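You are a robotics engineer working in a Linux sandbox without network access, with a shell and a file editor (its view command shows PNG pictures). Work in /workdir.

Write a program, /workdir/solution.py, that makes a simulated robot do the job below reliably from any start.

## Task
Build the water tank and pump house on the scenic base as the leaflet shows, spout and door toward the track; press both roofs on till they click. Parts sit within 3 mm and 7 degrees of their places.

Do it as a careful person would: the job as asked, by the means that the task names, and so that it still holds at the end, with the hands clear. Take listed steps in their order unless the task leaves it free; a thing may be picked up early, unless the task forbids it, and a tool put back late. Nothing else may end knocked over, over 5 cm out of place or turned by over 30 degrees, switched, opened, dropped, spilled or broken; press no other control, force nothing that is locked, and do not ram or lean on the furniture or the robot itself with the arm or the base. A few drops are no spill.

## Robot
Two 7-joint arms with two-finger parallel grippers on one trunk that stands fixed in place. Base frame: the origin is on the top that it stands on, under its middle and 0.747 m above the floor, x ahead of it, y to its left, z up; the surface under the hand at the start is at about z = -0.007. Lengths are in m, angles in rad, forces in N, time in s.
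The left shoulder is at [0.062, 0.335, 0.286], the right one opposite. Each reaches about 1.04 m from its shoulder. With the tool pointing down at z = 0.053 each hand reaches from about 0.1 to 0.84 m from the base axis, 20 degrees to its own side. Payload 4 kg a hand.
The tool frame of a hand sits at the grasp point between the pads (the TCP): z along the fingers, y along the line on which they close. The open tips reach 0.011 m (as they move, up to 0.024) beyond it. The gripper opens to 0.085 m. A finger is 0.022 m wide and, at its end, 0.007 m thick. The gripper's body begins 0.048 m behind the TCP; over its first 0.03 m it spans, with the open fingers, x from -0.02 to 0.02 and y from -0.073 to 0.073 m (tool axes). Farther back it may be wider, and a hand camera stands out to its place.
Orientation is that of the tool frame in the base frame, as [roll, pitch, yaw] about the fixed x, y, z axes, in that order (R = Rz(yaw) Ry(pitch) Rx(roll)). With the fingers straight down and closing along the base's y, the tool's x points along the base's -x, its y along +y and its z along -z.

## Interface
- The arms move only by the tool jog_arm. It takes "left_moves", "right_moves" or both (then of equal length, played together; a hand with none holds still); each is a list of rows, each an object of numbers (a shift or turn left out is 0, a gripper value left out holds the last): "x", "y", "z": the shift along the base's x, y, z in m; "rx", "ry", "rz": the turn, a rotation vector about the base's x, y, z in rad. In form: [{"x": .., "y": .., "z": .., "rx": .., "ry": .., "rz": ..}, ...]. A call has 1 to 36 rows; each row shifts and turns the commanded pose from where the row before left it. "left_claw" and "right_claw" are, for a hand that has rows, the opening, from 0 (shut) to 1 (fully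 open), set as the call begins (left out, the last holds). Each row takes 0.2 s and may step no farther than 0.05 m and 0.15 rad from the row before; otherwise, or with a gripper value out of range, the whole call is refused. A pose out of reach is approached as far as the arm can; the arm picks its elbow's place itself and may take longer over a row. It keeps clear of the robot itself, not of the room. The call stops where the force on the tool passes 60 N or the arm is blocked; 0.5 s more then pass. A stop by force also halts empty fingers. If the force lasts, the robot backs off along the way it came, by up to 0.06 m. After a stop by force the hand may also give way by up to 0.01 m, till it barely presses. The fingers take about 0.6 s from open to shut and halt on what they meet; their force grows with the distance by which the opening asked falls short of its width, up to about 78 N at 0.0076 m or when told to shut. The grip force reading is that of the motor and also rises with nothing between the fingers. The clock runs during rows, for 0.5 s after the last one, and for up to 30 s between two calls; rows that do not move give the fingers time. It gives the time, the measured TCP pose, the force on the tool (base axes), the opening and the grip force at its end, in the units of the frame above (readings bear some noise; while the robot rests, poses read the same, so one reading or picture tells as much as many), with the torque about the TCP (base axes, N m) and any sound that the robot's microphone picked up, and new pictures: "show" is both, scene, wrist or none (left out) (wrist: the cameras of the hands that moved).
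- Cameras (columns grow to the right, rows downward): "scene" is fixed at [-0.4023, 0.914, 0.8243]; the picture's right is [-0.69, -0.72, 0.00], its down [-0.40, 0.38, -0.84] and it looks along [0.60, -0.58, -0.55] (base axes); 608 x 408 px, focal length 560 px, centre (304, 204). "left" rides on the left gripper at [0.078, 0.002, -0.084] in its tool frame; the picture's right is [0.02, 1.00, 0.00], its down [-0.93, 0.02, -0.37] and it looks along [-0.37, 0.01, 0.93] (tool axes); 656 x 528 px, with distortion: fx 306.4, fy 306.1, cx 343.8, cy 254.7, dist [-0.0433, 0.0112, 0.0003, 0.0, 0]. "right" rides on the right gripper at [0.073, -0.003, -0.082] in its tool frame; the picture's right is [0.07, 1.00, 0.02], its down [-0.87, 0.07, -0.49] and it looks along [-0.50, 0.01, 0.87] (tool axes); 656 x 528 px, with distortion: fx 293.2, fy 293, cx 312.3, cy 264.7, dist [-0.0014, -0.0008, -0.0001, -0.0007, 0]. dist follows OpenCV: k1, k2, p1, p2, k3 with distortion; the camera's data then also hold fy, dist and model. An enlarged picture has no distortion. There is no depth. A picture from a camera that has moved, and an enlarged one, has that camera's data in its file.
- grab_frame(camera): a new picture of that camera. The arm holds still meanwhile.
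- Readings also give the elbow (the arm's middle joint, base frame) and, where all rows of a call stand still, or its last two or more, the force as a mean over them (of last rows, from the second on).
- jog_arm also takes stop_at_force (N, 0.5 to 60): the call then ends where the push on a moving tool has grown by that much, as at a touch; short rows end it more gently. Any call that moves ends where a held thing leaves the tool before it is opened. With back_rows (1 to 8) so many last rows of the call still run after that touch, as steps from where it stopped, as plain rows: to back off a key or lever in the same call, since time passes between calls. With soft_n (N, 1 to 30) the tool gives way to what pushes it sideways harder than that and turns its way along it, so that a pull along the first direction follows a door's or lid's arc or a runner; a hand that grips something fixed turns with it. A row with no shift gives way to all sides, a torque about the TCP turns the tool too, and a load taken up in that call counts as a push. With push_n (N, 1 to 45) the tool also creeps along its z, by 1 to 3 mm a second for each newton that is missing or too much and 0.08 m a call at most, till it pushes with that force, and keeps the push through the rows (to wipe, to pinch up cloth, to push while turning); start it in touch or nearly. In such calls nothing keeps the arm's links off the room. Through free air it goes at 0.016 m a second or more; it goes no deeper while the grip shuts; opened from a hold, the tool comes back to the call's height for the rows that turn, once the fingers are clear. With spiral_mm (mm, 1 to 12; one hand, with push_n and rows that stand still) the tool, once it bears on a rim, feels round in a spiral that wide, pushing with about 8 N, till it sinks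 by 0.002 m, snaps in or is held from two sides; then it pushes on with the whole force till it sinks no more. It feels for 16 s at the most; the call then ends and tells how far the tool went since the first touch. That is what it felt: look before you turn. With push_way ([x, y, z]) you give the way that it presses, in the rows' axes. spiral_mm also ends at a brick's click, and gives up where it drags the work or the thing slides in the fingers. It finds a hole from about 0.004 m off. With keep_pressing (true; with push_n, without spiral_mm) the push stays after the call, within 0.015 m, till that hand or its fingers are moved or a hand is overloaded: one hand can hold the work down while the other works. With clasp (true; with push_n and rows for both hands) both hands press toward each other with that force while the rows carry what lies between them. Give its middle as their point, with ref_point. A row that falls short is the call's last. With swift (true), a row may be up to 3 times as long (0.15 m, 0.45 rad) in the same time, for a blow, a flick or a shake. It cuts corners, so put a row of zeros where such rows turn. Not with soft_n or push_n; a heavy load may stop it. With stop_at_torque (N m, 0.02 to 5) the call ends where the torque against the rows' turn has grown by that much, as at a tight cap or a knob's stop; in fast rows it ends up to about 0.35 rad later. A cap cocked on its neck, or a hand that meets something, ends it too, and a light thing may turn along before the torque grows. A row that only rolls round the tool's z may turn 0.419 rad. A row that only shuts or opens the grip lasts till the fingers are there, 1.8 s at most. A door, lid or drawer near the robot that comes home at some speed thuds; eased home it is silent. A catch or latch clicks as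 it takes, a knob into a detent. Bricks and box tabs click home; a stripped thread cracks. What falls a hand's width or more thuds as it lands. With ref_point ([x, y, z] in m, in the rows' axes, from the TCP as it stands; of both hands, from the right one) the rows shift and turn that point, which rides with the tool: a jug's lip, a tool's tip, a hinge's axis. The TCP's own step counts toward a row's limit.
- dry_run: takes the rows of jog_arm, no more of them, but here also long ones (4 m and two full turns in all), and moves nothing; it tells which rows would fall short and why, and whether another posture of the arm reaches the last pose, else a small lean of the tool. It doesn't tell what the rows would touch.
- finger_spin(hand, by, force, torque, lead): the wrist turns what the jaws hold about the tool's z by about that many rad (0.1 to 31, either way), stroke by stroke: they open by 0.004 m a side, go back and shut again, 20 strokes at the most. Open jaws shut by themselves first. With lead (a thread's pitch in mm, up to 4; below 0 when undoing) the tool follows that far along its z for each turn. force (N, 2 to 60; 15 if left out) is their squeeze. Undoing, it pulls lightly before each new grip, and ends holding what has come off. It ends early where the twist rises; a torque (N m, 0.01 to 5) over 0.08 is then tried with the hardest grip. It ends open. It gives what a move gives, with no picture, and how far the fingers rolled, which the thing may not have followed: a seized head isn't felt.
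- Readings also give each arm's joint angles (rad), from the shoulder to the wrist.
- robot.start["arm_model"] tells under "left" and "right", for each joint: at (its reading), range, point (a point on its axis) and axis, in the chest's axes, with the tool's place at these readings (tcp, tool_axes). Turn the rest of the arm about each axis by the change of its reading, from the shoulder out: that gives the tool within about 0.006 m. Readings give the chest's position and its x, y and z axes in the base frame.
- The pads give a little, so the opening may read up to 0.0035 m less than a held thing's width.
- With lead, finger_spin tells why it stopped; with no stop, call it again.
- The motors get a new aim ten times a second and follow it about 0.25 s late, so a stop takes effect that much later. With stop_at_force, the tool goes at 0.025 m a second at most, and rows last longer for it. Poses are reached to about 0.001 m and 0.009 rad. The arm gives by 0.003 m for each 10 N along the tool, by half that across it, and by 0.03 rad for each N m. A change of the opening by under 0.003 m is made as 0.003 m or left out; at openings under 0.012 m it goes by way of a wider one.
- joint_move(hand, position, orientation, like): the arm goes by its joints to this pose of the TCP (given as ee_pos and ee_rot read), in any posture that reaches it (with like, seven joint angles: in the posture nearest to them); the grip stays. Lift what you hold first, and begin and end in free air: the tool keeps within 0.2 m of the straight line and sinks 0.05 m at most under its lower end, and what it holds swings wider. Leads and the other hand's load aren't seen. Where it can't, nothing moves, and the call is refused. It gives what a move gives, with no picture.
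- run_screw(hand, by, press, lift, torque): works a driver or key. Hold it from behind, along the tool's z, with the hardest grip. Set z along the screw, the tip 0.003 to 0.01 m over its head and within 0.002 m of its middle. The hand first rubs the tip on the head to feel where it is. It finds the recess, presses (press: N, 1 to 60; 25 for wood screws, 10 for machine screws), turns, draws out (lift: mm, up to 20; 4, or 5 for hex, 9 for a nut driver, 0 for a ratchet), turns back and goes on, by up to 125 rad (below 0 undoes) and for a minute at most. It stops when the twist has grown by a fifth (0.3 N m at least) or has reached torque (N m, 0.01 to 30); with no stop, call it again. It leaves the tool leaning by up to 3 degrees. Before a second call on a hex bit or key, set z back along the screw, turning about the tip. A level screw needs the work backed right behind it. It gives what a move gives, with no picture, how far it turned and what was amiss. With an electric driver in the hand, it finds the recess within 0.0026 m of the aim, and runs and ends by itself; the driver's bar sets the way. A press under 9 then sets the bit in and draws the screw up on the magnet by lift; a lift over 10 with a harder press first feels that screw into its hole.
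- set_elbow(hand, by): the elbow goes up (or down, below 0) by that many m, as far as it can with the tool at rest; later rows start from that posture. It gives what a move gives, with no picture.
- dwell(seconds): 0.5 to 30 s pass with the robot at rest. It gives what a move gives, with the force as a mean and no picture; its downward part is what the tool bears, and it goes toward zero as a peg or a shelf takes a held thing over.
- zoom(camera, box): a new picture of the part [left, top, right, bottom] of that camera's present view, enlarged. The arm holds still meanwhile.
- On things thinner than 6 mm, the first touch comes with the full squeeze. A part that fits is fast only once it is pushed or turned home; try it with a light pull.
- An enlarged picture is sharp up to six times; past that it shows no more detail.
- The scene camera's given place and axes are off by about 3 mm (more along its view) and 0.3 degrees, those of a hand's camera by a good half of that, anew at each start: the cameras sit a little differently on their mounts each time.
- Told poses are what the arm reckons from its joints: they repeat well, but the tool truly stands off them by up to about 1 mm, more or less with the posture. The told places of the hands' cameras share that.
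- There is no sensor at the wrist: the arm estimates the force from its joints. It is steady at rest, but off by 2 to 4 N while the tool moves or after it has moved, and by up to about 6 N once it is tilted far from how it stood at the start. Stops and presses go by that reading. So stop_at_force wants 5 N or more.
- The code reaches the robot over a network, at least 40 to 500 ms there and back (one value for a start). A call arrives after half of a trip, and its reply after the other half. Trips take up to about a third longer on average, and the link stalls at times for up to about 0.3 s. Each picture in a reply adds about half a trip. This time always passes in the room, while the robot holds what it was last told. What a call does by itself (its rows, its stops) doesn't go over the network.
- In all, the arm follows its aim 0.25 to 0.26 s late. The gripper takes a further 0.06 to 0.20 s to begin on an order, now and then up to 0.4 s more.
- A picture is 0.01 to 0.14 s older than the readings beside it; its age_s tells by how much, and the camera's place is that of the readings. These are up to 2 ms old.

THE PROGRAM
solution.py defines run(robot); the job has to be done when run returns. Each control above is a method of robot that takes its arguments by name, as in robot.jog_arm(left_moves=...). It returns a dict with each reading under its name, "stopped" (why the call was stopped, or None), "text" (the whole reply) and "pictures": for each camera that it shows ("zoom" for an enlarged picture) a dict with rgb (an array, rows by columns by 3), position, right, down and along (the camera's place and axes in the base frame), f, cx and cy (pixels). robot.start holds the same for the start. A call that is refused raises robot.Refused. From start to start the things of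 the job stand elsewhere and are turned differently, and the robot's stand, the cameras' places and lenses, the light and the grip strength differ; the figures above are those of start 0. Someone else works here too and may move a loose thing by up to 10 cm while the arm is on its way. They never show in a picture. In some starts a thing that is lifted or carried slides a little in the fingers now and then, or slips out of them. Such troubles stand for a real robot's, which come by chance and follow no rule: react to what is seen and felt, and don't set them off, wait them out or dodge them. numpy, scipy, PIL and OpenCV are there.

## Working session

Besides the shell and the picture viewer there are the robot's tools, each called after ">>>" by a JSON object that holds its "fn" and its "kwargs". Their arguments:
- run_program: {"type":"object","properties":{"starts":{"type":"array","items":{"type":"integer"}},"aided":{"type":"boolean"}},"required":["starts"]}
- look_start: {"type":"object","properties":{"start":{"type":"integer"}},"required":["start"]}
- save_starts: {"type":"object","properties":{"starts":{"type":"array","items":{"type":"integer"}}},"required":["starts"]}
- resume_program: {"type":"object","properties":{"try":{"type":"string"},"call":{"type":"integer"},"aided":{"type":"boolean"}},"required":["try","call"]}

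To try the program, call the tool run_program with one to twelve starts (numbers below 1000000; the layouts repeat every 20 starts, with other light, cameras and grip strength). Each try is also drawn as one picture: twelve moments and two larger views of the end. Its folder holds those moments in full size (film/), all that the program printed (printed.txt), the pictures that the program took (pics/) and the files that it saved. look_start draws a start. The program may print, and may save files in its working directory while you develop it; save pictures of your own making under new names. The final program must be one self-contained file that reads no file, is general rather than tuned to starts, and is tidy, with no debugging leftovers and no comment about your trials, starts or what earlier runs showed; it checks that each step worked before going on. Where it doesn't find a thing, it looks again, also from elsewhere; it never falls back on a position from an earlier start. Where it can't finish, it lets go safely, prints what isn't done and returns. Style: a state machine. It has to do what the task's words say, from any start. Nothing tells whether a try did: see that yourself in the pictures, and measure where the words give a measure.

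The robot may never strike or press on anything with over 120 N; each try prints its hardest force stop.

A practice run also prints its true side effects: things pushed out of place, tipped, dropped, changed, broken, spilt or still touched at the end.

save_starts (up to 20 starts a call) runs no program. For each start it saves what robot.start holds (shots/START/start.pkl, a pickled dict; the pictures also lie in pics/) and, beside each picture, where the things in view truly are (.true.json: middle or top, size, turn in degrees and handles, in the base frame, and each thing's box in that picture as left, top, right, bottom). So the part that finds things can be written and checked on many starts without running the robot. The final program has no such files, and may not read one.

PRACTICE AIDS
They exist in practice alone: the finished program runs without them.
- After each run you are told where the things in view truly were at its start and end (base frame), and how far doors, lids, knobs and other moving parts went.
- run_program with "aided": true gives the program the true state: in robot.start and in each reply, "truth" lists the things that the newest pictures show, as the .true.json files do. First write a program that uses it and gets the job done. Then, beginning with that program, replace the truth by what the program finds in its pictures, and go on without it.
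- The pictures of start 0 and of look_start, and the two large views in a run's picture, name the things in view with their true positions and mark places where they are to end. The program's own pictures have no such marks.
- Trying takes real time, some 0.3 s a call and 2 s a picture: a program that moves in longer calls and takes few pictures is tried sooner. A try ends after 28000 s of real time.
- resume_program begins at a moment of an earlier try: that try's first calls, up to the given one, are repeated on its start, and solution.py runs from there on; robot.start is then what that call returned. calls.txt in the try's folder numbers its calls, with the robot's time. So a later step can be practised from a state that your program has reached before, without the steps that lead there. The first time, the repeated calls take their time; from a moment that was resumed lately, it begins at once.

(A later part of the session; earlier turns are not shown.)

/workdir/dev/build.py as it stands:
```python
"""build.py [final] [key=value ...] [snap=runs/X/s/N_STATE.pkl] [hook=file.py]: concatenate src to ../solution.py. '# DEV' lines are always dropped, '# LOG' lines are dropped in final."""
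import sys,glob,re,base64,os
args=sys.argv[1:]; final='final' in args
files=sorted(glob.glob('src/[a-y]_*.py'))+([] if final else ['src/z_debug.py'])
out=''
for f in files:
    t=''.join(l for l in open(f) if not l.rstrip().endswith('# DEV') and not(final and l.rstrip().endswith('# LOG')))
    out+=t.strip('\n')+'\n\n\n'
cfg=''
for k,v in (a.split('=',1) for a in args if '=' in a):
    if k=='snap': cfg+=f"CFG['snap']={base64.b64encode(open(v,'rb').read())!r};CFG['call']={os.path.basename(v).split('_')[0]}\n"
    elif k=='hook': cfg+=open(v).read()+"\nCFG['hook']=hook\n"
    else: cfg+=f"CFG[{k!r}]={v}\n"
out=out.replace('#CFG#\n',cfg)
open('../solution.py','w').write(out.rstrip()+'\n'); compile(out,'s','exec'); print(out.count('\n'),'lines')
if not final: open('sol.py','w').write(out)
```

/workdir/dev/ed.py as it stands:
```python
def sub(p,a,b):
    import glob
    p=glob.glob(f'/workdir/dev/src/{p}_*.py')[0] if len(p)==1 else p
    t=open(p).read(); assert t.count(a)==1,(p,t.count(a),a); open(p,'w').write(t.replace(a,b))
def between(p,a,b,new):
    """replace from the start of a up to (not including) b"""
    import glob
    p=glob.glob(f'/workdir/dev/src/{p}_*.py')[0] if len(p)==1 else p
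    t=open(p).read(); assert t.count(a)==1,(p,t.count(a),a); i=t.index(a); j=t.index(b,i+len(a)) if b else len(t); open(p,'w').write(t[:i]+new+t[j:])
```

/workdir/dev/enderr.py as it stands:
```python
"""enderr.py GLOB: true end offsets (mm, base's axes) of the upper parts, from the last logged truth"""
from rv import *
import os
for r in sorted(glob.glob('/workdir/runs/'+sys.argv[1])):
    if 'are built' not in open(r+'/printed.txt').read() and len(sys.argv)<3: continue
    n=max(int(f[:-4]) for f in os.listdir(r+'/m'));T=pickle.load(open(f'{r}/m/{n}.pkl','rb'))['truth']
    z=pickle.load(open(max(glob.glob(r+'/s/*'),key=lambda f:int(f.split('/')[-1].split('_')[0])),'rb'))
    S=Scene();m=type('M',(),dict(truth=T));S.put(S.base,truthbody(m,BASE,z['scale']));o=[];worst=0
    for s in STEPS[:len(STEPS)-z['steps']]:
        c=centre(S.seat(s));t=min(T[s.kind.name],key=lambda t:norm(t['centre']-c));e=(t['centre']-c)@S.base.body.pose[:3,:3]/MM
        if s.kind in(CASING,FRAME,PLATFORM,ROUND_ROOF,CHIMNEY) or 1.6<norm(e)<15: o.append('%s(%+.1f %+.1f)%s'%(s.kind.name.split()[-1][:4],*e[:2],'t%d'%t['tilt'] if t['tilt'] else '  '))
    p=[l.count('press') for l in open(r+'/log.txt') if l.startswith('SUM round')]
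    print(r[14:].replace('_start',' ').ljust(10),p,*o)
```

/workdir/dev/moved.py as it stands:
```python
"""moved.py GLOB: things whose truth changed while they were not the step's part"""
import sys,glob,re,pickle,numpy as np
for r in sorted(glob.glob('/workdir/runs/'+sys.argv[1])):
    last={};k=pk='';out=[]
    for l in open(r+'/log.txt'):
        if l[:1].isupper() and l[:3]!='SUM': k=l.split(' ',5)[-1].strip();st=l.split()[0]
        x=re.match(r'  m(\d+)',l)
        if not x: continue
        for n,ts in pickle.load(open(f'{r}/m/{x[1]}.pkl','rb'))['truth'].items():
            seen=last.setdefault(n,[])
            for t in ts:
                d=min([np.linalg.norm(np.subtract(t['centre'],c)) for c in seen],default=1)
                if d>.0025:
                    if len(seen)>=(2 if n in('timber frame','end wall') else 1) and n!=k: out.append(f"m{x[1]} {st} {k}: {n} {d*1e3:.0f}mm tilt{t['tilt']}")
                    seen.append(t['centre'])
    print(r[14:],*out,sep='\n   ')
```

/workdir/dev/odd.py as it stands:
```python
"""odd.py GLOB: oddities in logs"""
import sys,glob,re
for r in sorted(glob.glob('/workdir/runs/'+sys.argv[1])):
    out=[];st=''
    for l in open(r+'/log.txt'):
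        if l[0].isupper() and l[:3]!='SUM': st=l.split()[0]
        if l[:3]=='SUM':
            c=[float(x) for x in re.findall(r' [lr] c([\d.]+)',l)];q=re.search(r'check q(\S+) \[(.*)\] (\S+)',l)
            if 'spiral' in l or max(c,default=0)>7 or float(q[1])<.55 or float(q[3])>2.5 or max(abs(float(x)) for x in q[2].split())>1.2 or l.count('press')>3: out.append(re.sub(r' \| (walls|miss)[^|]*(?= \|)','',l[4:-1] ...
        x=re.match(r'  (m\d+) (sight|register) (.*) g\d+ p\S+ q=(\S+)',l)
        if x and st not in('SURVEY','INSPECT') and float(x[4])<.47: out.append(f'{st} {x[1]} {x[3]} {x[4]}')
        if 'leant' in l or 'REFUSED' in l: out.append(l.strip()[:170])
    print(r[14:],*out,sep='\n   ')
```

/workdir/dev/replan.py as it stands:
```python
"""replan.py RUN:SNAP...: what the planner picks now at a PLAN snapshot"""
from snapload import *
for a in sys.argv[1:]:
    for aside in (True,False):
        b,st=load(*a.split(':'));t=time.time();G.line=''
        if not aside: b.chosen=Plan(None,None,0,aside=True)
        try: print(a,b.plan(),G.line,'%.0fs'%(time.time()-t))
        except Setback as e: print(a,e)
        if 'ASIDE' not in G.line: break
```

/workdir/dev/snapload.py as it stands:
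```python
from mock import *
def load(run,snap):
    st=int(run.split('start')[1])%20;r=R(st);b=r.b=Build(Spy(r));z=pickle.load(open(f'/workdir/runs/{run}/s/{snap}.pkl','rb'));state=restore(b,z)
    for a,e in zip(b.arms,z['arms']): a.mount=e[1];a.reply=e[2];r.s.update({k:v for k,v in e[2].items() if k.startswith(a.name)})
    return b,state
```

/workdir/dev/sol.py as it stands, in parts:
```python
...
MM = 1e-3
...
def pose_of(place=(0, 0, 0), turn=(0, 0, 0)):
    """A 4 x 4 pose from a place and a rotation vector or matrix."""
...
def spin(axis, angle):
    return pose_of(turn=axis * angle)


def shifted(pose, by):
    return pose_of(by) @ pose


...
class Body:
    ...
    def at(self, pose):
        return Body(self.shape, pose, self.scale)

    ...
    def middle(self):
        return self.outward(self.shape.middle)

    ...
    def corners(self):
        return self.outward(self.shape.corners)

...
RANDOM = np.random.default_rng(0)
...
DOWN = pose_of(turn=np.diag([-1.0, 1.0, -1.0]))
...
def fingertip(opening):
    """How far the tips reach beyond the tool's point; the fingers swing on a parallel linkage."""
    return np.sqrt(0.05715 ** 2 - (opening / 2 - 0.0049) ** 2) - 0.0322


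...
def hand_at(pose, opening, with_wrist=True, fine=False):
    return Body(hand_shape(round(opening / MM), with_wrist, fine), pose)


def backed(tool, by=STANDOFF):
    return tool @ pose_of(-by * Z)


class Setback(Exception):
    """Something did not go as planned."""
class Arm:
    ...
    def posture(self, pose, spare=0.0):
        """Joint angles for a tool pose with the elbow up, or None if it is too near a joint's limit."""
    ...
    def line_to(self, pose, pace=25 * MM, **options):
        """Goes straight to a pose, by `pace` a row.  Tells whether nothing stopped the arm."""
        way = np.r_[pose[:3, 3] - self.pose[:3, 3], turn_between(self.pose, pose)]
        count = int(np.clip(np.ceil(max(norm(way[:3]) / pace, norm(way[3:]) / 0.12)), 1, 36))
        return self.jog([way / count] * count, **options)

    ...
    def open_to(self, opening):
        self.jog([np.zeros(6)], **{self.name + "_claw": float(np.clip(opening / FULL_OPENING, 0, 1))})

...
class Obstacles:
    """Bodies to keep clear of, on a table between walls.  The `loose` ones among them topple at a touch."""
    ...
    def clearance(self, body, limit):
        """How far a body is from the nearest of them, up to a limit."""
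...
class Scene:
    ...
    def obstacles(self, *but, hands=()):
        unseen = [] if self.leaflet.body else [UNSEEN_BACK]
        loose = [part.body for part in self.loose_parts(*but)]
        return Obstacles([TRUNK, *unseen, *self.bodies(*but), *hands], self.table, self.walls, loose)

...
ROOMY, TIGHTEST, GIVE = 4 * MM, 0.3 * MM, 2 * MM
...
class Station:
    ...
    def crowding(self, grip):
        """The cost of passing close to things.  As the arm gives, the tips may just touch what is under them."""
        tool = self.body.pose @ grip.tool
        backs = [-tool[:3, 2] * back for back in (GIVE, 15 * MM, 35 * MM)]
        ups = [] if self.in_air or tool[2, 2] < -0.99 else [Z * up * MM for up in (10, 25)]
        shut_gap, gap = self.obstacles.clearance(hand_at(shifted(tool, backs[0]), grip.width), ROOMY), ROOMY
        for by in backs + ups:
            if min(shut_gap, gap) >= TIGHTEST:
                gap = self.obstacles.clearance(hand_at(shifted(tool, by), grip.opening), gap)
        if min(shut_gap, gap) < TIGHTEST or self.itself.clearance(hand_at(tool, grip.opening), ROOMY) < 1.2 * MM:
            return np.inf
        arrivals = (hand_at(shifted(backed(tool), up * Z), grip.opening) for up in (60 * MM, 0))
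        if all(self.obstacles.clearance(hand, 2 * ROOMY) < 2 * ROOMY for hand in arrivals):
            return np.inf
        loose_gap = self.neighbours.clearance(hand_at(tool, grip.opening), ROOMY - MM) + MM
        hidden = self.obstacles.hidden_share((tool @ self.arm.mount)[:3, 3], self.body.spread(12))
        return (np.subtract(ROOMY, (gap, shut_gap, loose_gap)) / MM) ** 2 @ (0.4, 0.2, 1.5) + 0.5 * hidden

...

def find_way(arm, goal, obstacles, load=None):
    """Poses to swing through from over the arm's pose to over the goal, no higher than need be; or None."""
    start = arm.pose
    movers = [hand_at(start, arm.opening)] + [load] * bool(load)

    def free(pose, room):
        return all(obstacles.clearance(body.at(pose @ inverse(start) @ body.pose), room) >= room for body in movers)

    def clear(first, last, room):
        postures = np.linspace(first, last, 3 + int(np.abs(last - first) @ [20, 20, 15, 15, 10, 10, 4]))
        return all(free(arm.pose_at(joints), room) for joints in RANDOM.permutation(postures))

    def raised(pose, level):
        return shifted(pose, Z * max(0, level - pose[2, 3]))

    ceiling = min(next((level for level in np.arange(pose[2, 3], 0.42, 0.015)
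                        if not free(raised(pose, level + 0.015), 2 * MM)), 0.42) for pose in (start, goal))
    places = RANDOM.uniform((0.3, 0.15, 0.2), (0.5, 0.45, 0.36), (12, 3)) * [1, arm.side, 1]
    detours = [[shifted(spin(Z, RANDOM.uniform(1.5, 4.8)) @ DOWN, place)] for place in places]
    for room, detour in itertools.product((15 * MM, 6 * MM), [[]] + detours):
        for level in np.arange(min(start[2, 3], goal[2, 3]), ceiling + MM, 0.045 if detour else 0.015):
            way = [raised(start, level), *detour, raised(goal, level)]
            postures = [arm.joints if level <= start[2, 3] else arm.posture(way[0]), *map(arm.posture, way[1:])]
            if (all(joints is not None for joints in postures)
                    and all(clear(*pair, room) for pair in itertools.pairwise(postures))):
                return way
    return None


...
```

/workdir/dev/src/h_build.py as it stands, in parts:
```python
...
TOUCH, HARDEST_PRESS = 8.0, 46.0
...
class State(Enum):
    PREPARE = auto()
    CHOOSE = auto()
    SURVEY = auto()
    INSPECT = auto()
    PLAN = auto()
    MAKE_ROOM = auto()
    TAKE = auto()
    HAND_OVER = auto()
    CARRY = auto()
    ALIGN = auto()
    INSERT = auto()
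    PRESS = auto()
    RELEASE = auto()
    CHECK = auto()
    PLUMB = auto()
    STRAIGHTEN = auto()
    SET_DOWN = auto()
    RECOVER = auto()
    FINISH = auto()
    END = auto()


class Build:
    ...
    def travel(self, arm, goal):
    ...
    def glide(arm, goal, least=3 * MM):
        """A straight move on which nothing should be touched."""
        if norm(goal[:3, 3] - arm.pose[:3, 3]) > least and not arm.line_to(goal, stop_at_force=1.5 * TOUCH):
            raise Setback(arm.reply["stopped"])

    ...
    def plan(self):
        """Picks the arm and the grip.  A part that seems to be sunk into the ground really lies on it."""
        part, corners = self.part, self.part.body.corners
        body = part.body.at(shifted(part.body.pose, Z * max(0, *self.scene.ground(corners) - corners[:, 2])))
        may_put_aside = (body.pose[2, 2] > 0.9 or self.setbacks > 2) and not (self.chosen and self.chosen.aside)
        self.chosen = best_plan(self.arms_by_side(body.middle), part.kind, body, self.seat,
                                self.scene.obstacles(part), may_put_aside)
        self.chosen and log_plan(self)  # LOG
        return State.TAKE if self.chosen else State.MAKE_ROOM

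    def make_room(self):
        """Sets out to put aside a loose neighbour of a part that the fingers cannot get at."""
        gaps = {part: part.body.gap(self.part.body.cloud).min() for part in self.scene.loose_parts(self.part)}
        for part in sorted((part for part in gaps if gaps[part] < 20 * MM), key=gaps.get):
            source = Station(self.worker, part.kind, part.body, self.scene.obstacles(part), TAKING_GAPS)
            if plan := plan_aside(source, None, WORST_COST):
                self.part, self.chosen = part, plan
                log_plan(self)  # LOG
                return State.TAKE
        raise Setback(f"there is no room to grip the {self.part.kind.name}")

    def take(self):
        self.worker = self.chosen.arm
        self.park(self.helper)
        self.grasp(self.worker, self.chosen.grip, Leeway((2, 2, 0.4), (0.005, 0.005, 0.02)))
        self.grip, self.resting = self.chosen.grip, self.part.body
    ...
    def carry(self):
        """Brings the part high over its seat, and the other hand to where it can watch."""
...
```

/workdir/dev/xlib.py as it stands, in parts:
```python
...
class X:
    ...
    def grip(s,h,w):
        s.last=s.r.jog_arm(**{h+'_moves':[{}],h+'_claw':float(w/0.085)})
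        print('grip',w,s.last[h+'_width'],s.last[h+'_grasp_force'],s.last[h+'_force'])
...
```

>>> {"fn": "run_program", "kwargs": {"starts": [1000,1011,1016,1017,1028,1032,1024,1035], "aided": true}}

```text
start 1000: the program ran to its end; ended at 1540 s after 763 calls; force stops 0; side effects: none; picture: runs/032_start1000/film.png
truly, at the start (base frame, m): scenic base middle [0.367, 0.012, 0.019], turned -85.0 degrees; red pipe casing middle [0.2, 0.379, 0.016], turned -131.0 degrees; timber frame middle [0.272, 0.374, 0.022], turned 96.0 degrees; timber frame middle [0.269, 0.34, 0.022], turned 95.0 degrees; tank platform middle [0.32, 0.415, 0.004], turned 17.0 degrees; water tank middle [0.342, 0.306, 0.02], turned 113.0 degrees; white model ladder middle [0.277, 0.233, 0.045], turned -85.0 degrees; door wall middle [0.285, -0.224, 0.015], turned -115.0 degrees; two-window wall middle [0.326, -0.211, 0.015], turned 23.0 degrees; end wall middle [0.306, -0.316, 0.015], turned 48.0 degrees; end wall middle [0.319, -0.34, 0.015], turned 5.0 degrees; brick chimney middle [0.408, -0.327, 0.009], turned -1.0 degrees; round green roof middle [0.379, 0.232, 0.012], turned 11.0 degrees; grey gabled roof middle [0.413, -0.234, 0.01], turned -172.0 degrees; water stop leaflet middle [0.594, -0.038, 0.125], turned -84.0 degrees; water tank parts board middle [0.313, 0.308, 0.0], turned -85.0 degrees
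truly, at the end (base frame, m): scenic base middle [0.368, 0.01, 0.019], turned -85.0 degrees; red pipe casing middle [0.376, 0.069, 0.035], turned 5.0 degrees; timber frame middle [0.378, 0.048, 0.035], turned 95.0 degrees; timber frame middle [0.374, 0.089, 0.035], turned 95.0 degrees; tank platform middle [0.376, 0.068, 0.06], turned -85.0 degrees; water tank middle [0.367, 0.067, 0.085], turned -85.0 degrees; white model ladder middle [0.379, 0.033, 0.058], turned -85.0 degrees; door wall middle [0.375, -0.056, 0.028], turned -85.0 degrees; end wall middle [0.39, -0.032, 0.028], turned 5.0 degrees; end wall middle [0.394, -0.078, 0.028], turned 5.0 degrees; brick chimney middle [0.392, -0.055, 0.07], turned 5.0 degrees; round green roof middle [0.375, 0.068, 0.115], turned 4.0 degrees; grey gabled roof middle [0.392, -0.055, 0.052], turned -85.0 degrees; pump house parts board middle [0.346, -0.263, 0.003], turned -85.0 degrees; water tank parts board middle [0.312, 0.308, 0.0], turned -85.0 degrees; water stop leaflet middle [0.594, -0.038, 0.125], turned -84.0 degrees
carry: stopped (left hand): the held thing left the tool; the commanded pose is now the measured one
carry: stopped (right hand): the held thing left the tool; the commanded pose is now the measured one
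The water tank and the pump house are built.
real 2278 s, cpu 340 s, 227 pictures, 367 MB

start 1011: the program ran to its end; ended at 1299 s after 696 calls; force stops 0; side effects: none; picture: runs/032_start1011/film.png
truly, at the start (base frame, m): scenic base middle [0.315, -0.033, 0.027], turned -85.0 degrees; red pipe casing middle [0.212, 0.271, 0.031], turned -87.0 degrees; timber frame middle [0.181, 0.368, 0.031], turned 104.0 degrees; timber frame middle [0.206, 0.299, 0.031], turned -85.0 degrees; tank platform middle [0.33, 0.358, 0.01], turned -44.0 degrees; water tank middle [0.324, 0.171, 0.029], turned -68.0 degrees; white model ladder middle [0.218, 0.176, 0.056], turned -85.0 degrees; door wall middle [0.239, -0.306, 0.022], turned 165.0 degrees; two-window wall middle [0.206, -0.314, 0.022], turned 136.0 degrees; end wall middle [0.243, -0.389, 0.022], turned 98.0 degrees; end wall middle [0.281, -0.44, 0.022], turned -40.0 degrees; brick chimney middle [0.347, -0.404, 0.015], turned -17.0 degrees; round green roof middle [0.306, 0.278, 0.019], turned 37.0 degrees; grey gabled roof middle [0.329, -0.296, 0.017], turned -109.0 degrees; water stop leaflet middle [0.521, -0.073, 0.13], turned -84.0 degrees; water tank parts board middle [0.258, 0.263, 0.005], turned -85.0 degrees
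truly, at the end (base frame, m): scenic base middle [0.316, -0.033, 0.027], turned -85.0 degrees; red pipe casing middle [0.324, 0.034, 0.045], turned -175.0 degrees; timber frame middle [0.326, 0.011, 0.046], turned -85.0 degrees; timber frame middle [0.322, 0.057, 0.046], turned 95.0 degrees; tank platform middle [0.324, 0.034, 0.075], turned -85.0 degrees; water tank middle [0.314, 0.033, 0.102], turned -85.0 degrees; white model ladder middle [0.328, -0.006, 0.071], turned -85.0 degrees; door wall middle [0.324, -0.109, 0.037], turned 96.0 degrees; two-window wall middle [0.363, -0.105, 0.037], turned 95.0 degrees; end wall middle [0.342, -0.081, 0.037], turned -174.0 degrees; end wall middle [0.346, -0.133, 0.037], turned 5.0 degrees; brick chimney middle [0.343, -0.107, 0.085], turned 5.0 degrees; round green roof middle [0.323, 0.034, 0.137], turned 6.0 degrees; grey gabled roof middle [0.344, -0.107, 0.065], turned 95.0 degrees; pump house parts board middle [0.279, -0.353, 0.009], turned -80.0 degrees; water tank parts board middle [0.258, 0.263, 0.005], turned -85.0 degrees
viewpoint: there is no clear way
take: the fingers missed the gabled roof
inspect: the gabled roof is not where it seemed to be
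The water tank and the pump house are built.
real 1942 s, cpu 307 s, 202 pictures, 355 MB

start 1016: the program ran to its end; ended at 1248 s after 600 calls; force stops 0; side effects: none; picture: runs/032_start1016/film.png
truly, at the start (base frame, m): scenic base middle [0.329, -0.028, 0.019], turned -93.0 degrees; red pipe casing middle [0.209, 0.275, 0.016], turned 116.0 degrees; timber frame middle [0.278, 0.357, 0.022], turned 87.0 degrees; timber frame middle [0.292, 0.287, 0.022], turned 97.0 degrees; tank platform middle [0.366, 0.346, 0.004], turned 112.0 degrees; water tank middle [0.367, 0.269, 0.02], turned -106.0 degrees; white model ladder middle [0.27, 0.204, 0.045], turned -93.0 degrees; door wall middle [0.263, -0.247, 0.015], turned 44.0 degrees; two-window wall middle [0.214, -0.258, 0.015], turned -27.0 degrees; end wall middle [0.233, -0.304, 0.015], turned -110.0 degrees; end wall middle [0.246, -0.367, 0.015], turned -126.0 degrees; brick chimney middle [0.238, -0.221, 0.009], turned 89.0 degrees; round green roof middle [0.386, 0.197, 0.012], turned 24.0 degrees; grey gabled roof middle [0.326, -0.274, 0.01], turned 162.0 degrees; water stop leaflet middle [0.535, -0.125, 0.125], turned -89.0 degrees; water tank parts board middle [0.315, 0.273, 0.0], turned -93.0 degrees
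truly, at the end (base frame, m): scenic base middle [0.327, -0.029, 0.019], turned -93.0 degrees; red pipe casing middle [0.343, 0.028, 0.035], turned -93.0 degrees; timber frame middle [0.342, 0.007, 0.035], turned -93.0 degrees; timber frame middle [0.344, 0.048, 0.035], turned 88.0 degrees; tank platform middle [0.343, 0.027, 0.06], turned 88.0 degrees; water tank middle [0.335, 0.027, 0.085], turned -92.0 degrees; white model ladder middle [0.341, -0.008, 0.058], turned -93.0 degrees; door wall middle [0.326, -0.096, 0.028], turned -93.0 degrees; two-window wall middle [0.36, -0.097, 0.028], turned -93.0 degrees; end wall middle [0.343, -0.074, 0.028], turned -3.0 degrees; end wall middle [0.342, -0.119, 0.028], turned -2.0 degrees; brick chimney middle [0.342, -0.097, 0.07], turned 87.0 degrees; round green roof middle [0.343, 0.027, 0.115], turned -4.0 degrees; grey gabled roof middle [0.342, -0.096, 0.052], turned -93.0 degrees; pump house parts board middle [0.273, -0.3, 0.003], turned -87.0 degrees; water tank parts board middle [0.315, 0.273, 0.0], turned -93.0 degrees
viewpoint: there is no clear way
The water tank and the pump house are built.
real 1917 s, cpu 317 s, 178 pictures, 316 MB

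start 1017: the program ran to its end; ended at 1952 s after 839 calls; force stops 0; side effects: none; picture: runs/032_start1017/film.png
truly, at the start (base frame, m): scenic base middle [0.348, -0.043, 0.018], turned -101.0 degrees; red pipe casing middle [0.276, 0.291, 0.016], turned -65.0 degrees; timber frame middle [0.351, 0.346, 0.022], turned 79.0 degrees; timber frame middle [0.335, 0.317, 0.022], turned 78.0 degrees; tank platform middle [0.447, 0.374, 0.002], turned -58.0 degrees; water tank middle [0.402, 0.241, 0.02], turned -142.0 degrees; white model ladder middle [0.321, 0.193, 0.045], turned -101.0 degrees; door wall middle [0.215, -0.277, 0.014], turned -140.0 degrees; two-window wall middle [0.244, -0.282, 0.014], turned 21.0 degrees; end wall middle [0.228, -0.343, 0.014], turned -127.0 degrees; round green roof middle [0.445, 0.134, 0.01], turned 167.0 degrees; grey gabled roof middle [0.274, -0.411, 0.01], turned -28.0 degrees; water stop leaflet middle [0.563, -0.108, 0.125], turned -100.0 degrees; water tank parts board middle [0.377, 0.257, -0.001], turned -101.0 degrees; pump house parts board middle [0.251, -0.328, 0.002], turned -95.0 degrees
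truly, at the end (base frame, m): scenic base middle [0.348, -0.043, 0.018], turned -101.0 degrees; red pipe casing middle [0.372, 0.011, 0.035], turned -101.0 degrees; timber frame middle [0.368, -0.009, 0.035], turned -101.0 degrees; timber frame middle [0.376, 0.031, 0.035], turned -101.0 degrees; tank platform middle [0.372, 0.012, 0.06], turned -101.0 degrees; water tank middle [0.364, 0.013, 0.085], turned -100.0 degrees; white model ladder middle [0.366, -0.024, 0.058], turned -101.0 degrees; door wall middle [0.337, -0.109, 0.028], turned -101.0 degrees; end wall middle [0.358, -0.09, 0.028], turned 169.0 degrees; end wall middle [0.349, -0.135, 0.028], turned -11.0 degrees; brick chimney middle [0.353, -0.113, 0.07], turned -11.0 degrees; round green roof middle [0.372, 0.011, 0.116], turned 166.0 degrees; grey gabled roof middle [0.353, -0.113, 0.052], turned 79.0 degrees; pump house parts board middle [0.251, -0.328, 0.002], turned -95.0 degrees; water tank parts board middle [0.377, 0.257, -0.001], turned -101.0 degrees; water stop leaflet middle [0.563, -0.108, 0.125], turned -100.0 degrees
take: the tank platform is no longer where it was
inspect: the tank platform is not where it seemed to be
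carry: stopped (left hand): the held thing left the tool; the commanded pose is now the measured one
take: stopped in row 2 (left hand): the held thing left the tool; the commanded pose is now the measured one
The water tank and the pump house are built.
real 2650 s, cpu 502 s, 266 pictures, 395 MB

start 1028: the program ran to its end; ended at 1455 s after 670 calls; force stops 0; side effects: none; picture: runs/032_start1028/film.png
truly, at the start (base frame, m): scenic base middle [0.35, 0.032, 0.025], turned -87.0 degrees; red pipe casing middle [0.216, 0.331, 0.028], turned 36.0 degrees; timber frame middle [0.253, 0.414, 0.029], turned 93.0 degrees; timber frame middle [0.238, 0.376, 0.029], turned 94.0 degrees; tank platform middle [0.331, 0.41, 0.009], turned 165.0 degrees; water tank middle [0.339, 0.32, 0.027], turned -64.0 degrees; white model ladder middle [0.263, 0.249, 0.052], turned -87.0 degrees; door wall middle [0.295, -0.222, 0.02], turned 156.0 degrees; two-window wall middle [0.349, -0.217, 0.02], turned 90.0 degrees; end wall middle [0.301, -0.304, 0.02], turned -127.0 degrees; end wall middle [0.313, -0.318, 0.02], turned 48.0 degrees; brick chimney middle [0.366, -0.311, 0.014], turned -21.0 degrees; round green roof middle [0.35, 0.254, 0.018], turned 97.0 degrees; grey gabled roof middle [0.401, -0.233, 0.016], turned -47.0 degrees; water stop leaflet middle [0.566, 0.096, 0.129], turned -82.0 degrees; water tank parts board middle [0.303, 0.329, 0.004], turned -87.0 degrees
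truly, at the end (base frame, m): scenic base middle [0.35, 0.032, 0.025], turned -87.0 degrees; red pipe casing middle [0.36, 0.094, 0.042], turned -177.0 degrees; timber frame middle [0.362, 0.072, 0.042], turned -86.0 degrees; timber frame middle [0.36, 0.116, 0.042], turned 93.0 degrees; tank platform middle [0.361, 0.094, 0.069], turned 93.0 degrees; water tank middle [0.352, 0.093, 0.095], turned -86.0 degrees; white model ladder middle [0.363, 0.056, 0.066], turned -86.0 degrees; door wall middle [0.356, -0.04, 0.034], turned -87.0 degrees; two-window wall middle [0.393, -0.037, 0.034], turned 93.0 degrees; end wall middle [0.373, -0.015, 0.034], turned -176.0 degrees; end wall middle [0.31, -0.316, 0.005], turned 49.0 degrees; brick chimney middle [0.366, -0.311, 0.014], turned -21.0 degrees; round green roof middle [0.361, 0.094, 0.128], turned 70.0 degrees; grey gabled roof middle [0.401, -0.233, 0.016], turned -47.0 degrees; water tank parts board middle [0.302, 0.329, 0.004], turned -87.0 degrees; pump house parts board middle [0.347, -0.262, 0.008], turned -94.0 degrees
carry: stopped (left hand): the held thing left the tool; the commanded pose is now the measured one
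make_room: there is no room to grip the end wall
make_room: there is no room to grip the end wall
make_room: there is no room to grip the end wall
make_room: there is no room to grip the end wall
make_room: there is no room to grip the end wall
make_room: there is no room to grip the end wall
make_room: there is no room to grip the end wall
make_room: there is no room to grip the end wall
make_room: there is no room to grip the end wall
make_room: there is no room to grip the end wall
Not done: end wall, gabled roof, chimney
real 2304 s, cpu 623 s, 228 pictures, 374 MB

start 1032: the program ran to its end; ended at 1785 s after 901 calls; force stops 0; side effects: none; picture: runs/032_start1032/film.png
truly, at the start (base frame, m): scenic base middle [0.332, -0.063, 0.02], turned -105.0 degrees; red pipe casing middle [0.378, 0.373, 0.018], turned -77.0 degrees; timber frame middle [0.358, 0.331, 0.024], turned 75.0 degrees; timber frame middle [0.345, 0.283, 0.024], turned 75.0 degrees; tank platform middle [0.446, 0.282, 0.005], turned 14.0 degrees; water tank middle [0.401, 0.125, 0.022], turned -68.0 degrees; white model ladder middle [0.316, 0.171, 0.048], turned -105.0 degrees; door wall middle [0.249, -0.264, 0.016], turned -158.0 degrees; two-window wall middle [0.21, -0.262, 0.016], turned -100.0 degrees; end wall middle [0.209, -0.335, 0.016], turned -112.0 degrees; end wall middle [0.186, -0.394, 0.016], turned -49.0 degrees; brick chimney middle [0.232, -0.227, 0.01], turned -83.0 degrees; round green roof middle [0.423, 0.193, 0.013], turned -179.0 degrees; grey gabled roof middle [0.311, -0.273, 0.011], turned -14.0 degrees; water stop leaflet middle [0.533, -0.083, 0.125], turned -103.0 degrees; water tank parts board middle [0.379, 0.235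, 0.0], turned -105.0 degrees
truly, at the end (base frame, m): scenic base middle [0.332, -0.062, 0.02], turned -105.0 degrees; red pipe casing middle [0.361, -0.006, 0.038], turned -104.0 degrees; timber frame middle [0.356, -0.027, 0.038], turned -104.0 degrees; timber frame middle [0.367, 0.015, 0.038], turned -104.0 degrees; tank platform middle [0.361, -0.006, 0.065], turned 75.0 degrees; water tank middle [0.352, -0.004, 0.091], turned -105.0 degrees; white model ladder middle [0.352, -0.042, 0.062], turned -104.0 degrees; door wall middle [0.316, -0.131, 0.03], turned 75.0 degrees; two-window wall middle [0.352, -0.141, 0.03], turned 75.0 degrees; end wall middle [0.34, -0.112, 0.03], turned -15.0 degrees; end wall middle [0.327, -0.16, 0.03], turned 166.0 degrees; brick chimney middle [0.333, -0.137, 0.076], turned -104.0 degrees; round green roof middle [0.361, -0.006, 0.124], turned 136.0 degrees; grey gabled roof middle [0.334, -0.136, 0.056], turned -104.0 degrees; pump house parts board middle [0.242, -0.322, 0.003], turned -110.0 degrees; water tank parts board middle [0.379, 0.235, 0.0], turned -105.0 degrees
take: stopped in row 2 (left hand): the held thing left the tool; the commanded pose is now the measured one
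carry: stopped (left hand): the held thing left the tool; the commanded pose is now the measured one
carry: stopped (right hand): the held thing left the tool; the commanded pose is now the measured one
carry: the gabled roof is not in the fingers as expected
The water tank and the pump house are built.
real 2529 s, cpu 464 s, 284 pictures, 436 MB

start 1024: the program ran to its end; ended at 1182 s after 631 calls; force stops 0; side effects: none; picture: runs/032_start1024/film.png
truly, at the start (base frame, m): scenic base middle [0.281, -0.053, 0.024], turned -93.0 degrees; red pipe casing middle [0.233, 0.234, 0.028], turned 162.0 degrees; timber frame middle [0.229, 0.317, 0.028], turned 74.0 degrees; timber frame middle [0.22, 0.289, 0.028], turned 87.0 degrees; tank platform middle [0.329, 0.325, 0.008], turned 91.0 degrees; water tank middle [0.324, 0.234, 0.026], turned 179.0 degrees; white model ladder middle [0.215, 0.17, 0.053], turned -93.0 degrees; door wall middle [0.216, -0.283, 0.02], turned -24.0 degrees; two-window wall middle [0.26, -0.287, 0.02], turned 126.0 degrees; end wall middle [0.223, -0.388, 0.02], turned 34.0 degrees; end wall middle [0.229, -0.417, 0.02], turned -146.0 degrees; brick chimney middle [0.261, -0.336, 0.013], turned 173.0 degrees; round green roof middle [0.325, 0.155, 0.017], turned -75.0 degrees; grey gabled roof middle [0.295, -0.406, 0.015], turned 32.0 degrees; water stop leaflet middle [0.506, 0.014, 0.128], turned -94.0 degrees; water tank parts board middle [0.265, 0.248, 0.003], turned -93.0 degrees
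truly, at the end (base frame, m): scenic base middle [0.28, -0.054, 0.024], turned -93.0 degrees; red pipe casing middle [0.297, 0.009, 0.042], turned 177.0 degrees; timber frame middle [0.296, -0.014, 0.042], turned -93.0 degrees; timber frame middle [0.299, 0.032, 0.042], turned 87.0 degrees; tank platform middle [0.297, 0.009, 0.07], turned 86.0 degrees; water tank middle [0.287, 0.01, 0.097], turned -94.0 degrees; white model ladder middle [0.295, -0.03, 0.067], turned -93.0 degrees; door wall middle [0.278, -0.129, 0.034], turned -93.0 degrees; end wall middle [0.298, -0.104, 0.034], turned 177.0 degrees; end wall middle [0.295, -0.155, 0.034], turned 178.0 degrees; brick chimney middle [0.297, -0.13, 0.081], turned 178.0 degrees; round green roof middle [0.296, 0.01, 0.132], turned -91.0 degrees; grey gabled roof middle [0.296, -0.13, 0.061], turned 87.0 degrees; pump house parts board middle [0.27, -0.337, 0.006], turned -93.0 degrees; water tank parts board middle [0.265, 0.248, 0.003], turned -93.0 degrees; water stop leaflet middle [0.506, 0.014, 0.128], turned -94.0 degrees
The water tank and the pump house are built.
real 1829 s, cpu 304 s, 182 pictures, 317 MB

start 1035: the program ran to its end; ended at 1568 s after 686 calls; force stops 0; side effects: none; picture: runs/032_start1035/film.png
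truly, at the start (base frame, m): scenic base middle [0.31, -0.042, 0.018], turned -91.0 degrees; red pipe casing middle [0.205, 0.26, 0.021], turned -158.0 degrees; timber frame middle [0.242, 0.342, 0.021], turned 89.0 degrees; timber frame middle [0.23, 0.309, 0.021], turned 88.0 degrees; tank platform middle [0.318, 0.332, 0.003], turned -101.0 degrees; water tank middle [0.329, 0.235, 0.019], turned -38.0 degrees; white model ladder middle [0.24, 0.185, 0.044], turned -91.0 degrees; door wall middle [0.251, -0.277, 0.014], turned -19.0 degrees; two-window wall middle [0.221, -0.253, 0.014], turned -164.0 degrees; end wall middle [0.207, -0.316, 0.014], turned 34.0 degrees; end wall middle [0.192, -0.368, 0.014], turned -93.0 degrees; brick chimney middle [0.268, -0.428, 0.008], turned 74.0 degrees; round green roof middle [0.345, 0.15, 0.011], turned -87.0 degrees; grey gabled roof middle [0.316, -0.252, 0.009], turned 21.0 degrees; water stop leaflet middle [0.542, 0.006, 0.124], turned -91.0 degrees; water tank parts board middle [0.284, 0.258, -0.002], turned -91.0 degrees
truly, at the end (base frame, m): scenic base middle [0.31, -0.042, 0.018], turned -91.0 degrees; red pipe casing middle [0.324, 0.016, 0.034], turned -92.0 degrees; timber frame middle [0.324, -0.005, 0.035], turned -91.0 degrees; timber frame middle [0.325, 0.037, 0.035], turned 89.0 degrees; tank platform middle [0.324, 0.016, 0.06], turned -90.0 degrees; water tank middle [0.316, 0.016, 0.085], turned -89.0 degrees; white model ladder middle [0.324, -0.02, 0.057], turned -91.0 degrees; door wall middle [0.311, -0.11, 0.027], turned -91.0 degrees; end wall middle [0.329, -0.087, 0.027], turned 179.0 degrees; end wall middle [0.329, -0.134, 0.027], turned -1.0 degrees; brick chimney middle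 [0.329, -0.11, 0.07], turned 179.0 degrees; round green roof middle [0.324, 0.016, 0.116], turned -98.0 degrees; grey gabled roof middle [0.329, -0.111, 0.052], turned 89.0 degrees; pump house parts board middle [0.237, -0.316, 0.001], turned -117.0 degrees; water tank parts board middle [0.284, 0.258, -0.002], turned -91.0 degrees
viewpoint: there is no clear way
hand_over: stopped (right hand): the held thing left the tool; the commanded pose is now the measured one
The water tank and the pump house are built.
real 2186 s, cpu 357 s, 206 pictures, 364 MB
```

```bash
cd /workdir/dev; awk '/^SUM two-window/{f=1} /^CARRY/{f=0} f' ../runs/032_start1028/log.txt | head -24 | cut -c1-150; ./py enderr.py '032_*' | sed 's/fram([^)]*) *//g'; python moved.py '032_*' | grep -v "^032" | cut -c1-200; python odd.py '032_*' | grep -v "REFUSED\|^   end wall | r c[0-9.]* w4+[0-9]* z[0-9]* o[0-9] t[0-9]* | short" | sed 's/ | check.*//' | cut -c1-170
```

```text
SUM two-window wall | r c0.2 w4+12 z24 o0 t0 | miss 2.8 | miss 0.6 | short -0.1 | check q0.79 [0.2 0.3 0.1] 0.5
CHOOSE call 493 t=894 real=1521 end wall
INSPECT call 493 t=894 real=1521 end wall
    494 joi l   -> [359.8 399.9 279.7] F[ 0.9 -1.6 -0.9] w85.2 g0   
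    495 jog r  right_claw=1.00 -> [393.5 -39.3 108.6] F[-2.1  0.5 -0.7] w84.8 g0   
    496 joi r   -> [ 302.1 -272.1  167.1] F[-0.4  0.5 -1.2] w84.8 g0   
    499 joi r   -> [ 309.9 -324.4  169.5] F[-0.4 -0.2  0. ] w84.8 g0   
  m181 sight end wall g36 p161+2 q=0.74 0.74  err [ 0.9 -0.1  0.4] yaw 0.2 tilt 1/0
  identify end wall [('e', 0.76), ('e', 0.74), ('e', 0.57)]
  m182 sight house parts board g1 p163+1 q=0.78 0.78 0.78 moved [ 0.7 -0.8 -0. ] [-0.  -0.   0.1] err [ 0.9 -0.7  0.8] yaw -0.1 tilt 0/0
  m183 sight end wall g1 p161+3 q=0.73 0.73 moved [0.3 1.4 1.1] [ 0. -0. -0.] err [ 0.3 -0.5  0.3] yaw 0.0 tilt 0/0
  m184 sight chimney g1 p161+2 q=0.78 0.78 0.78 moved [-0.4  1.5  1.2] [ 0.  -0.  -0.1] err [ 1.  -0.8  0.1] yaw 0.5 tilt 1/0
PLAN call 502 t=916 real=1541 end wall
  # r c13.8 w4+5 z28 o0 t0
TAKE call 502 t=916 real=1589 end wall
    503 joi r   -> [ 301.1 -303.5  100.2] F[ 0.1 -0.9 -0.8] w84.8 g0   
  m185 sight end wall g1 p164+1 q=0.74 0.74 0.73 moved [-0.1 -0.1  0.3] [0.2 0.3 0.1] err [ 0.8 -0.2  0.7] yaw 0.2 tilt 0/0
    506 jog r  right_claw=0.11 -> [ 300.6 -303.9  100.2] F[-0.4 -0.2  1.6] w9.5 g0   
    507 jog r [  0.9  -0.4 -24.8] stop_at_force=12.00 -> [ 301.1 -304.6   75.4] F[-0.6 -2.   1. ] w9.5 g0   
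    508 jog r [  0.5   0.3 -20. ] stop_at_force=8.00 -> [ 302.7 -304.7   56.3] F[ 1.4 -0.1  4. ] w9.5 g0   
    509 jog r  right_claw=0.00 -> [ 302.4 -304.5   56. ] F[0.  1.4 4.2] w2.7 g87   
    511 jog r [ 0.  0. 40.] stop_at_force=12.00 -> [ 302.7 -304.5   95.7] F[ 0.4 -0.3 -0.5] w2.7 g87   
032 1000   [1] casi(-1.3 +0.3)   plat(-0.3 +0.2)   roof(-0.3 -0.8)   chim(+0.9 -0.1)  
032 1011   [1] casi(-0.5 -1.0)   plat(-0.5 -1.0)   tank(-0.4 -2.2)   roof(-0.6 -2.0)   chim(-0.0 -0.7)  
032 1016   [1] casi(-0.4 +0.0)   plat(+0.6 +0.1)   roof(+0.6 +0.1)   chim(+0.5 +0.0)  
032 1017   [1] casi(+0.2 +0.2)   plat(-0.8 +0.0)   roof(+0.2 +0.2)   wall(+1.1 +0.8)   chim(+0.6 -0.4)  
032 1024   [1] casi(+0.2 -0.8)   plat(+0.2 -0.8)   tank(-0.3 -2.2)   roof(-0.7 -1.8)   chim(+0.7 +0.3)  
032 1032   [1] casi(-0.2 -0.3)   plat(-0.2 -0.3)   roof(-0.2 -0.3)   wall(-0.2 +1.6)   chim(+0.9 +0.6)  
032 1035   [1] casi(+0.8 -0.3)   plat(+0.8 -0.3)   roof(+0.8 -0.3)   wall(-0.2 +1.6)   chim(-0.9 +1.1)  
   m104 SURVEY water tank: round roof 6mm tilt0
   m231 CHECK gabled roof: water tank 3mm tilt0
   m176 CHECK end wall: tank platform 3mm tilt0
   m176 CHECK end wall: water tank 3mm tilt0
   m106 HAND_OVER tank platform: water tank 5mm tilt0
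032_start1000
   two-window wall | r c0.1 w4+12 z23 o0 t0 | short 31.6 | spiral -0.7
   chimney | lean 0.9 | r c0.1 w13+12 z10 o0 t0 | short 2.8 | spiral -0.4
032_start1011
   timber frame | l c3.4 w5+12 z40 o24 t15 | short 5.7 | spiral -0.2
032_start1016
032_start1017
   TAKE m78 tank platform 0.03
   door wall | r c13.8 w44+12 z23 o4 t30 ASIDE | r c0.2 w4+12 z23 o0 t0 | short -0.4
   end wall | r c13.6 w32+12 z23 o4 t30 ASIDE | r c3.5 w4+12 z23 o0 t0 | short -0.1
032_start1024
032_start1028
   timber frame | l c1.4 w52+12 z38 o2 t15 | short 5.0 | spiral -0.1
032_start1032
   round roof | l c0.1 w14+12 z19 o0 t0 | short 0.6 | press 9.0 -5.5 [-0.5  0.4]
   end wall | r c11.6 w4+12 z25 o4 t30 ASIDE | r c1.7 w4+12 z24 o0 t0 | r c3.5 w4+5 z24 o0 t0 | short 0.2
   CARRY m240 gabled roof 0.23
   gabled roof | r c0.0 w17+12 z17 o0 t0 | r c9.1 w49+12 z13 o4 t150 HANDOVER | short 0.7 | press 12.7 -4.9 [-0.8  0.5]
032_start1035
   CHECK m114 water tank 0.46
   two-window wall | r c1.7 w4+12 z24 o2 t15 | short 33.0 | spiral 0.1
   end wall | r c13.6 w32+12 z24 o4 t30 ASIDE | r c10.7 w32+12 z6 o5 t90 HANDOVER | r c10.3 w32+12 z6 o5 t90 HANDOVER | short 0.0
```

```bash
cd /workdir/dev; cat > /tmp/e9.py <<'EOF'
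from ed import *
sub('g','''hand_at(tool, grip.opening), ROOMY - MM) + MM
''','''hand_at(tool, grip.opening), ROOMY)
''')
sub('g','''@ (0.4, 0.2, 1.5)''','''@ (0.4, 0.2, 2.0)''')
sub('g','''def find_way(arm''','''def find_shove(arm, body, obstacles):
    """A tool pose and a stroke by which the shut fingers shove a body along the ground, where there is room."""
    itself, rated = Obstacles([body]), []
    foot = np.r_[body.middle[:2], body.corners[:, 2].min() + 0.5 * MM]
    for x, y, roll, pitch, yaw, heading in RANDOM.uniform(-1, 1, (4000, 6)):
        turn = pose_of(turn=(0.4 * roll, 0.4 * pitch, 0)) @ spin(Z, np.pi * yaw) @ DOWN
        tip = min(hand_at(turn, 0).corners, key=lambda corner: corner[2])
        tool = shifted(turn, foot + np.multiply((x, y, 0), body.radius + 20 * MM) - tip)
        stroke = carry(spin(Z, np.pi * heading), 16 * MM * X)
        if (all(arm.posture(pose) is not None for pose in (tool, backed(tool), shifted(tool, stroke)))
                and itself.clearance(hand_at(tool, 0), ROOMY) > 2 * MM
                and itself.clearance(hand_at(shifted(tool, stroke / 2), 0), ROOMY) < 0):
            poses = [backed(tool), *(shifted(tool, share * stroke + ROOMY * Z) for share in (0, 0.5, 1))]
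            room = min(obstacles.clearance(hand_at(pose, 0), ROOMY) for pose in poses)
            ahead = obstacles.clearance(body.at(shifted(body.pose, stroke / 2 + ROOMY * Z)), ROOMY)
            rated += [(room + ahead, tool, stroke)] * int(room > 2.5 * MM)
    return max(rated, key=lambda entry: entry[0])[1:] if rated else None


def find_way(arm''')
sub('h','''    MAKE_ROOM = auto()
''','''    MAKE_ROOM = auto()
    SHOVE = auto()
''')
sub('h','''                return State.TAKE
        raise Setback(f"there is no room to grip the {self.part.kind.name}")
''','''                return State.TAKE
        return State.SHOVE

    def shove(self):
        """Shifts a part that the fingers cannot get at by a little, with their tips."""
        arm, shove = self.worker, find_shove(self.worker, self.part.body, self.scene.obstacles(self.part))
        if not shove:
            raise Setback(f"there is no room to grip the {self.part.kind.name}")
        tool, stroke = shove
        arm.open_to(0)
        self.travel(arm, backed(tool))
        arm.line_to(tool, pace=2.5 * MM, stop_at_force=TOUCH)
        arm.line_to(shifted(arm.pose, stroke), pace=2.5 * MM, stop_at_force=TOUCH)
        self.glide(arm, backed(shifted(arm.pose, -stroke / 4)))
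        self.setbacks += 1
        return State.CHOOSE
''')
EOF
./py /tmp/e9.py; python build.py limit=6000; cat > /tmp/d3.py <<'EOF'
from snapload import *
for run,snap in (('026_start1008','617_PLAN'),('029_start1008','660_PLAN')):
    b,st=load(run,snap);t=time.time();r=find_shove(b.worker,b.part.body,b.scene.obstacles(b.part))
    print(r and ((carry(r[0],fingertip(0)*Z)-b.part.body.middle)*1e3,r[0][:3,2],r[1]*1e3),time.time()-t)
EOF
./py /tmp/d3.py; ./py replan.py 032_start1028:502_PLAN; python build.py limit=6000 verbose=1 stop=11 setbacks=6 snap=../runs/026_start1008/s/617_PLAN.pkl
```

```text
2370 lines
(array([-44.9,  -2.5,   1.7]), array([-0.4, -0.1, -0.9]), array([15.8,  2.8,  0. ])) 1.5698699951171875
(array([ 18.2, -25.3,  -0.5]), array([ 0.1, -0. , -1. ]), array([-2. , 15.9,  0. ])) 3.020282506942749
032_start1028:502_PLAN State.TAKE  | r c13.1 w32+12 z25 o0 t0 ASIDE 35s
032_start1028:502_PLAN State.TAKE  | r c24.4 w4+5 z28 o1 t15 31s
2374 lines
```

>>> {"fn": "resume_program", "kwargs": {"try": "026_start1008", "call": 617, "aided": true}}

```text
start 1008: the program ran to its end; ended at 1374 s after 69 calls; force stops 0; side effects: none; picture: runs/033_start1008/film.png
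truly, at the start (base frame, m): scenic base middle [0.35, 0.032, 0.025], turned -87.0 degrees; red pipe casing middle [0.216, 0.331, 0.028], turned 36.0 degrees; timber frame middle [0.253, 0.414, 0.029], turned 93.0 degrees; timber frame middle [0.238, 0.376, 0.029], turned 94.0 degrees; tank platform middle [0.331, 0.41, 0.009], turned 165.0 degrees; water tank middle [0.339, 0.32, 0.027], turned -64.0 degrees; white model ladder middle [0.263, 0.249, 0.052], turned -87.0 degrees; door wall middle [0.295, -0.222, 0.02], turned 156.0 degrees; two-window wall middle [0.349, -0.217, 0.02], turned 90.0 degrees; end wall middle [0.301, -0.304, 0.02], turned -127.0 degrees; end wall middle [0.312, -0.318, 0.02], turned 48.0 degrees; brick chimney middle [0.366, -0.311, 0.014], turned -21.0 degrees; round green roof middle [0.35, 0.254, 0.018], turned 97.0 degrees; grey gabled roof middle [0.401, -0.233, 0.016], turned -47.0 degrees; water stop leaflet middle [0.566, 0.096, 0.129], turned -82.0 degrees; water tank parts board middle [0.303, 0.329, 0.004], turned -87.0 degrees
truly, at the end (base frame, m): scenic base middle [0.35, 0.032, 0.025], turned -87.0 degrees; red pipe casing middle [0.361, 0.094, 0.042], turned 3.0 degrees; timber frame middle [0.362, 0.072, 0.042], turned -87.0 degrees; timber frame middle [0.36, 0.116, 0.042], turned -86.0 degrees; tank platform middle [0.361, 0.094, 0.069], turned 94.0 degrees; water tank middle [0.352, 0.093, 0.095], turned -85.0 degrees; white model ladder middle [0.363, 0.056, 0.066], turned -87.0 degrees; door wall middle [0.356, -0.04, 0.034], turned -87.0 degrees; two-window wall middle [0.393, -0.037, 0.034], turned 93.0 degrees; end wall middle [0.373, -0.014, 0.034], turned -177.0 degrees; end wall middle [0.376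, -0.063, 0.034], turned -177.0 degrees; brick chimney middle [0.382, -0.304, 0.014], turned -18.0 degrees; round green roof middle [0.361, 0.094, 0.128], turned 71.0 degrees; grey gabled roof middle [0.413, -0.224, 0.016], turned -45.0 degrees; pump house parts board middle [0.361, -0.255, 0.008], turned -91.0 degrees; water stop leaflet middle [0.566, 0.096, 0.129], turned -82.0 degrees
end wall | r c21.8 w32+5 z38 o5 t90 HANDOVER | miss 2.1 | short 0.3 | check q0.77 [ 0.3 -0.3 -0. ] 0.2
debug stop 
real 198 s, cpu 51 s, 14 pictures, 177 MB
```

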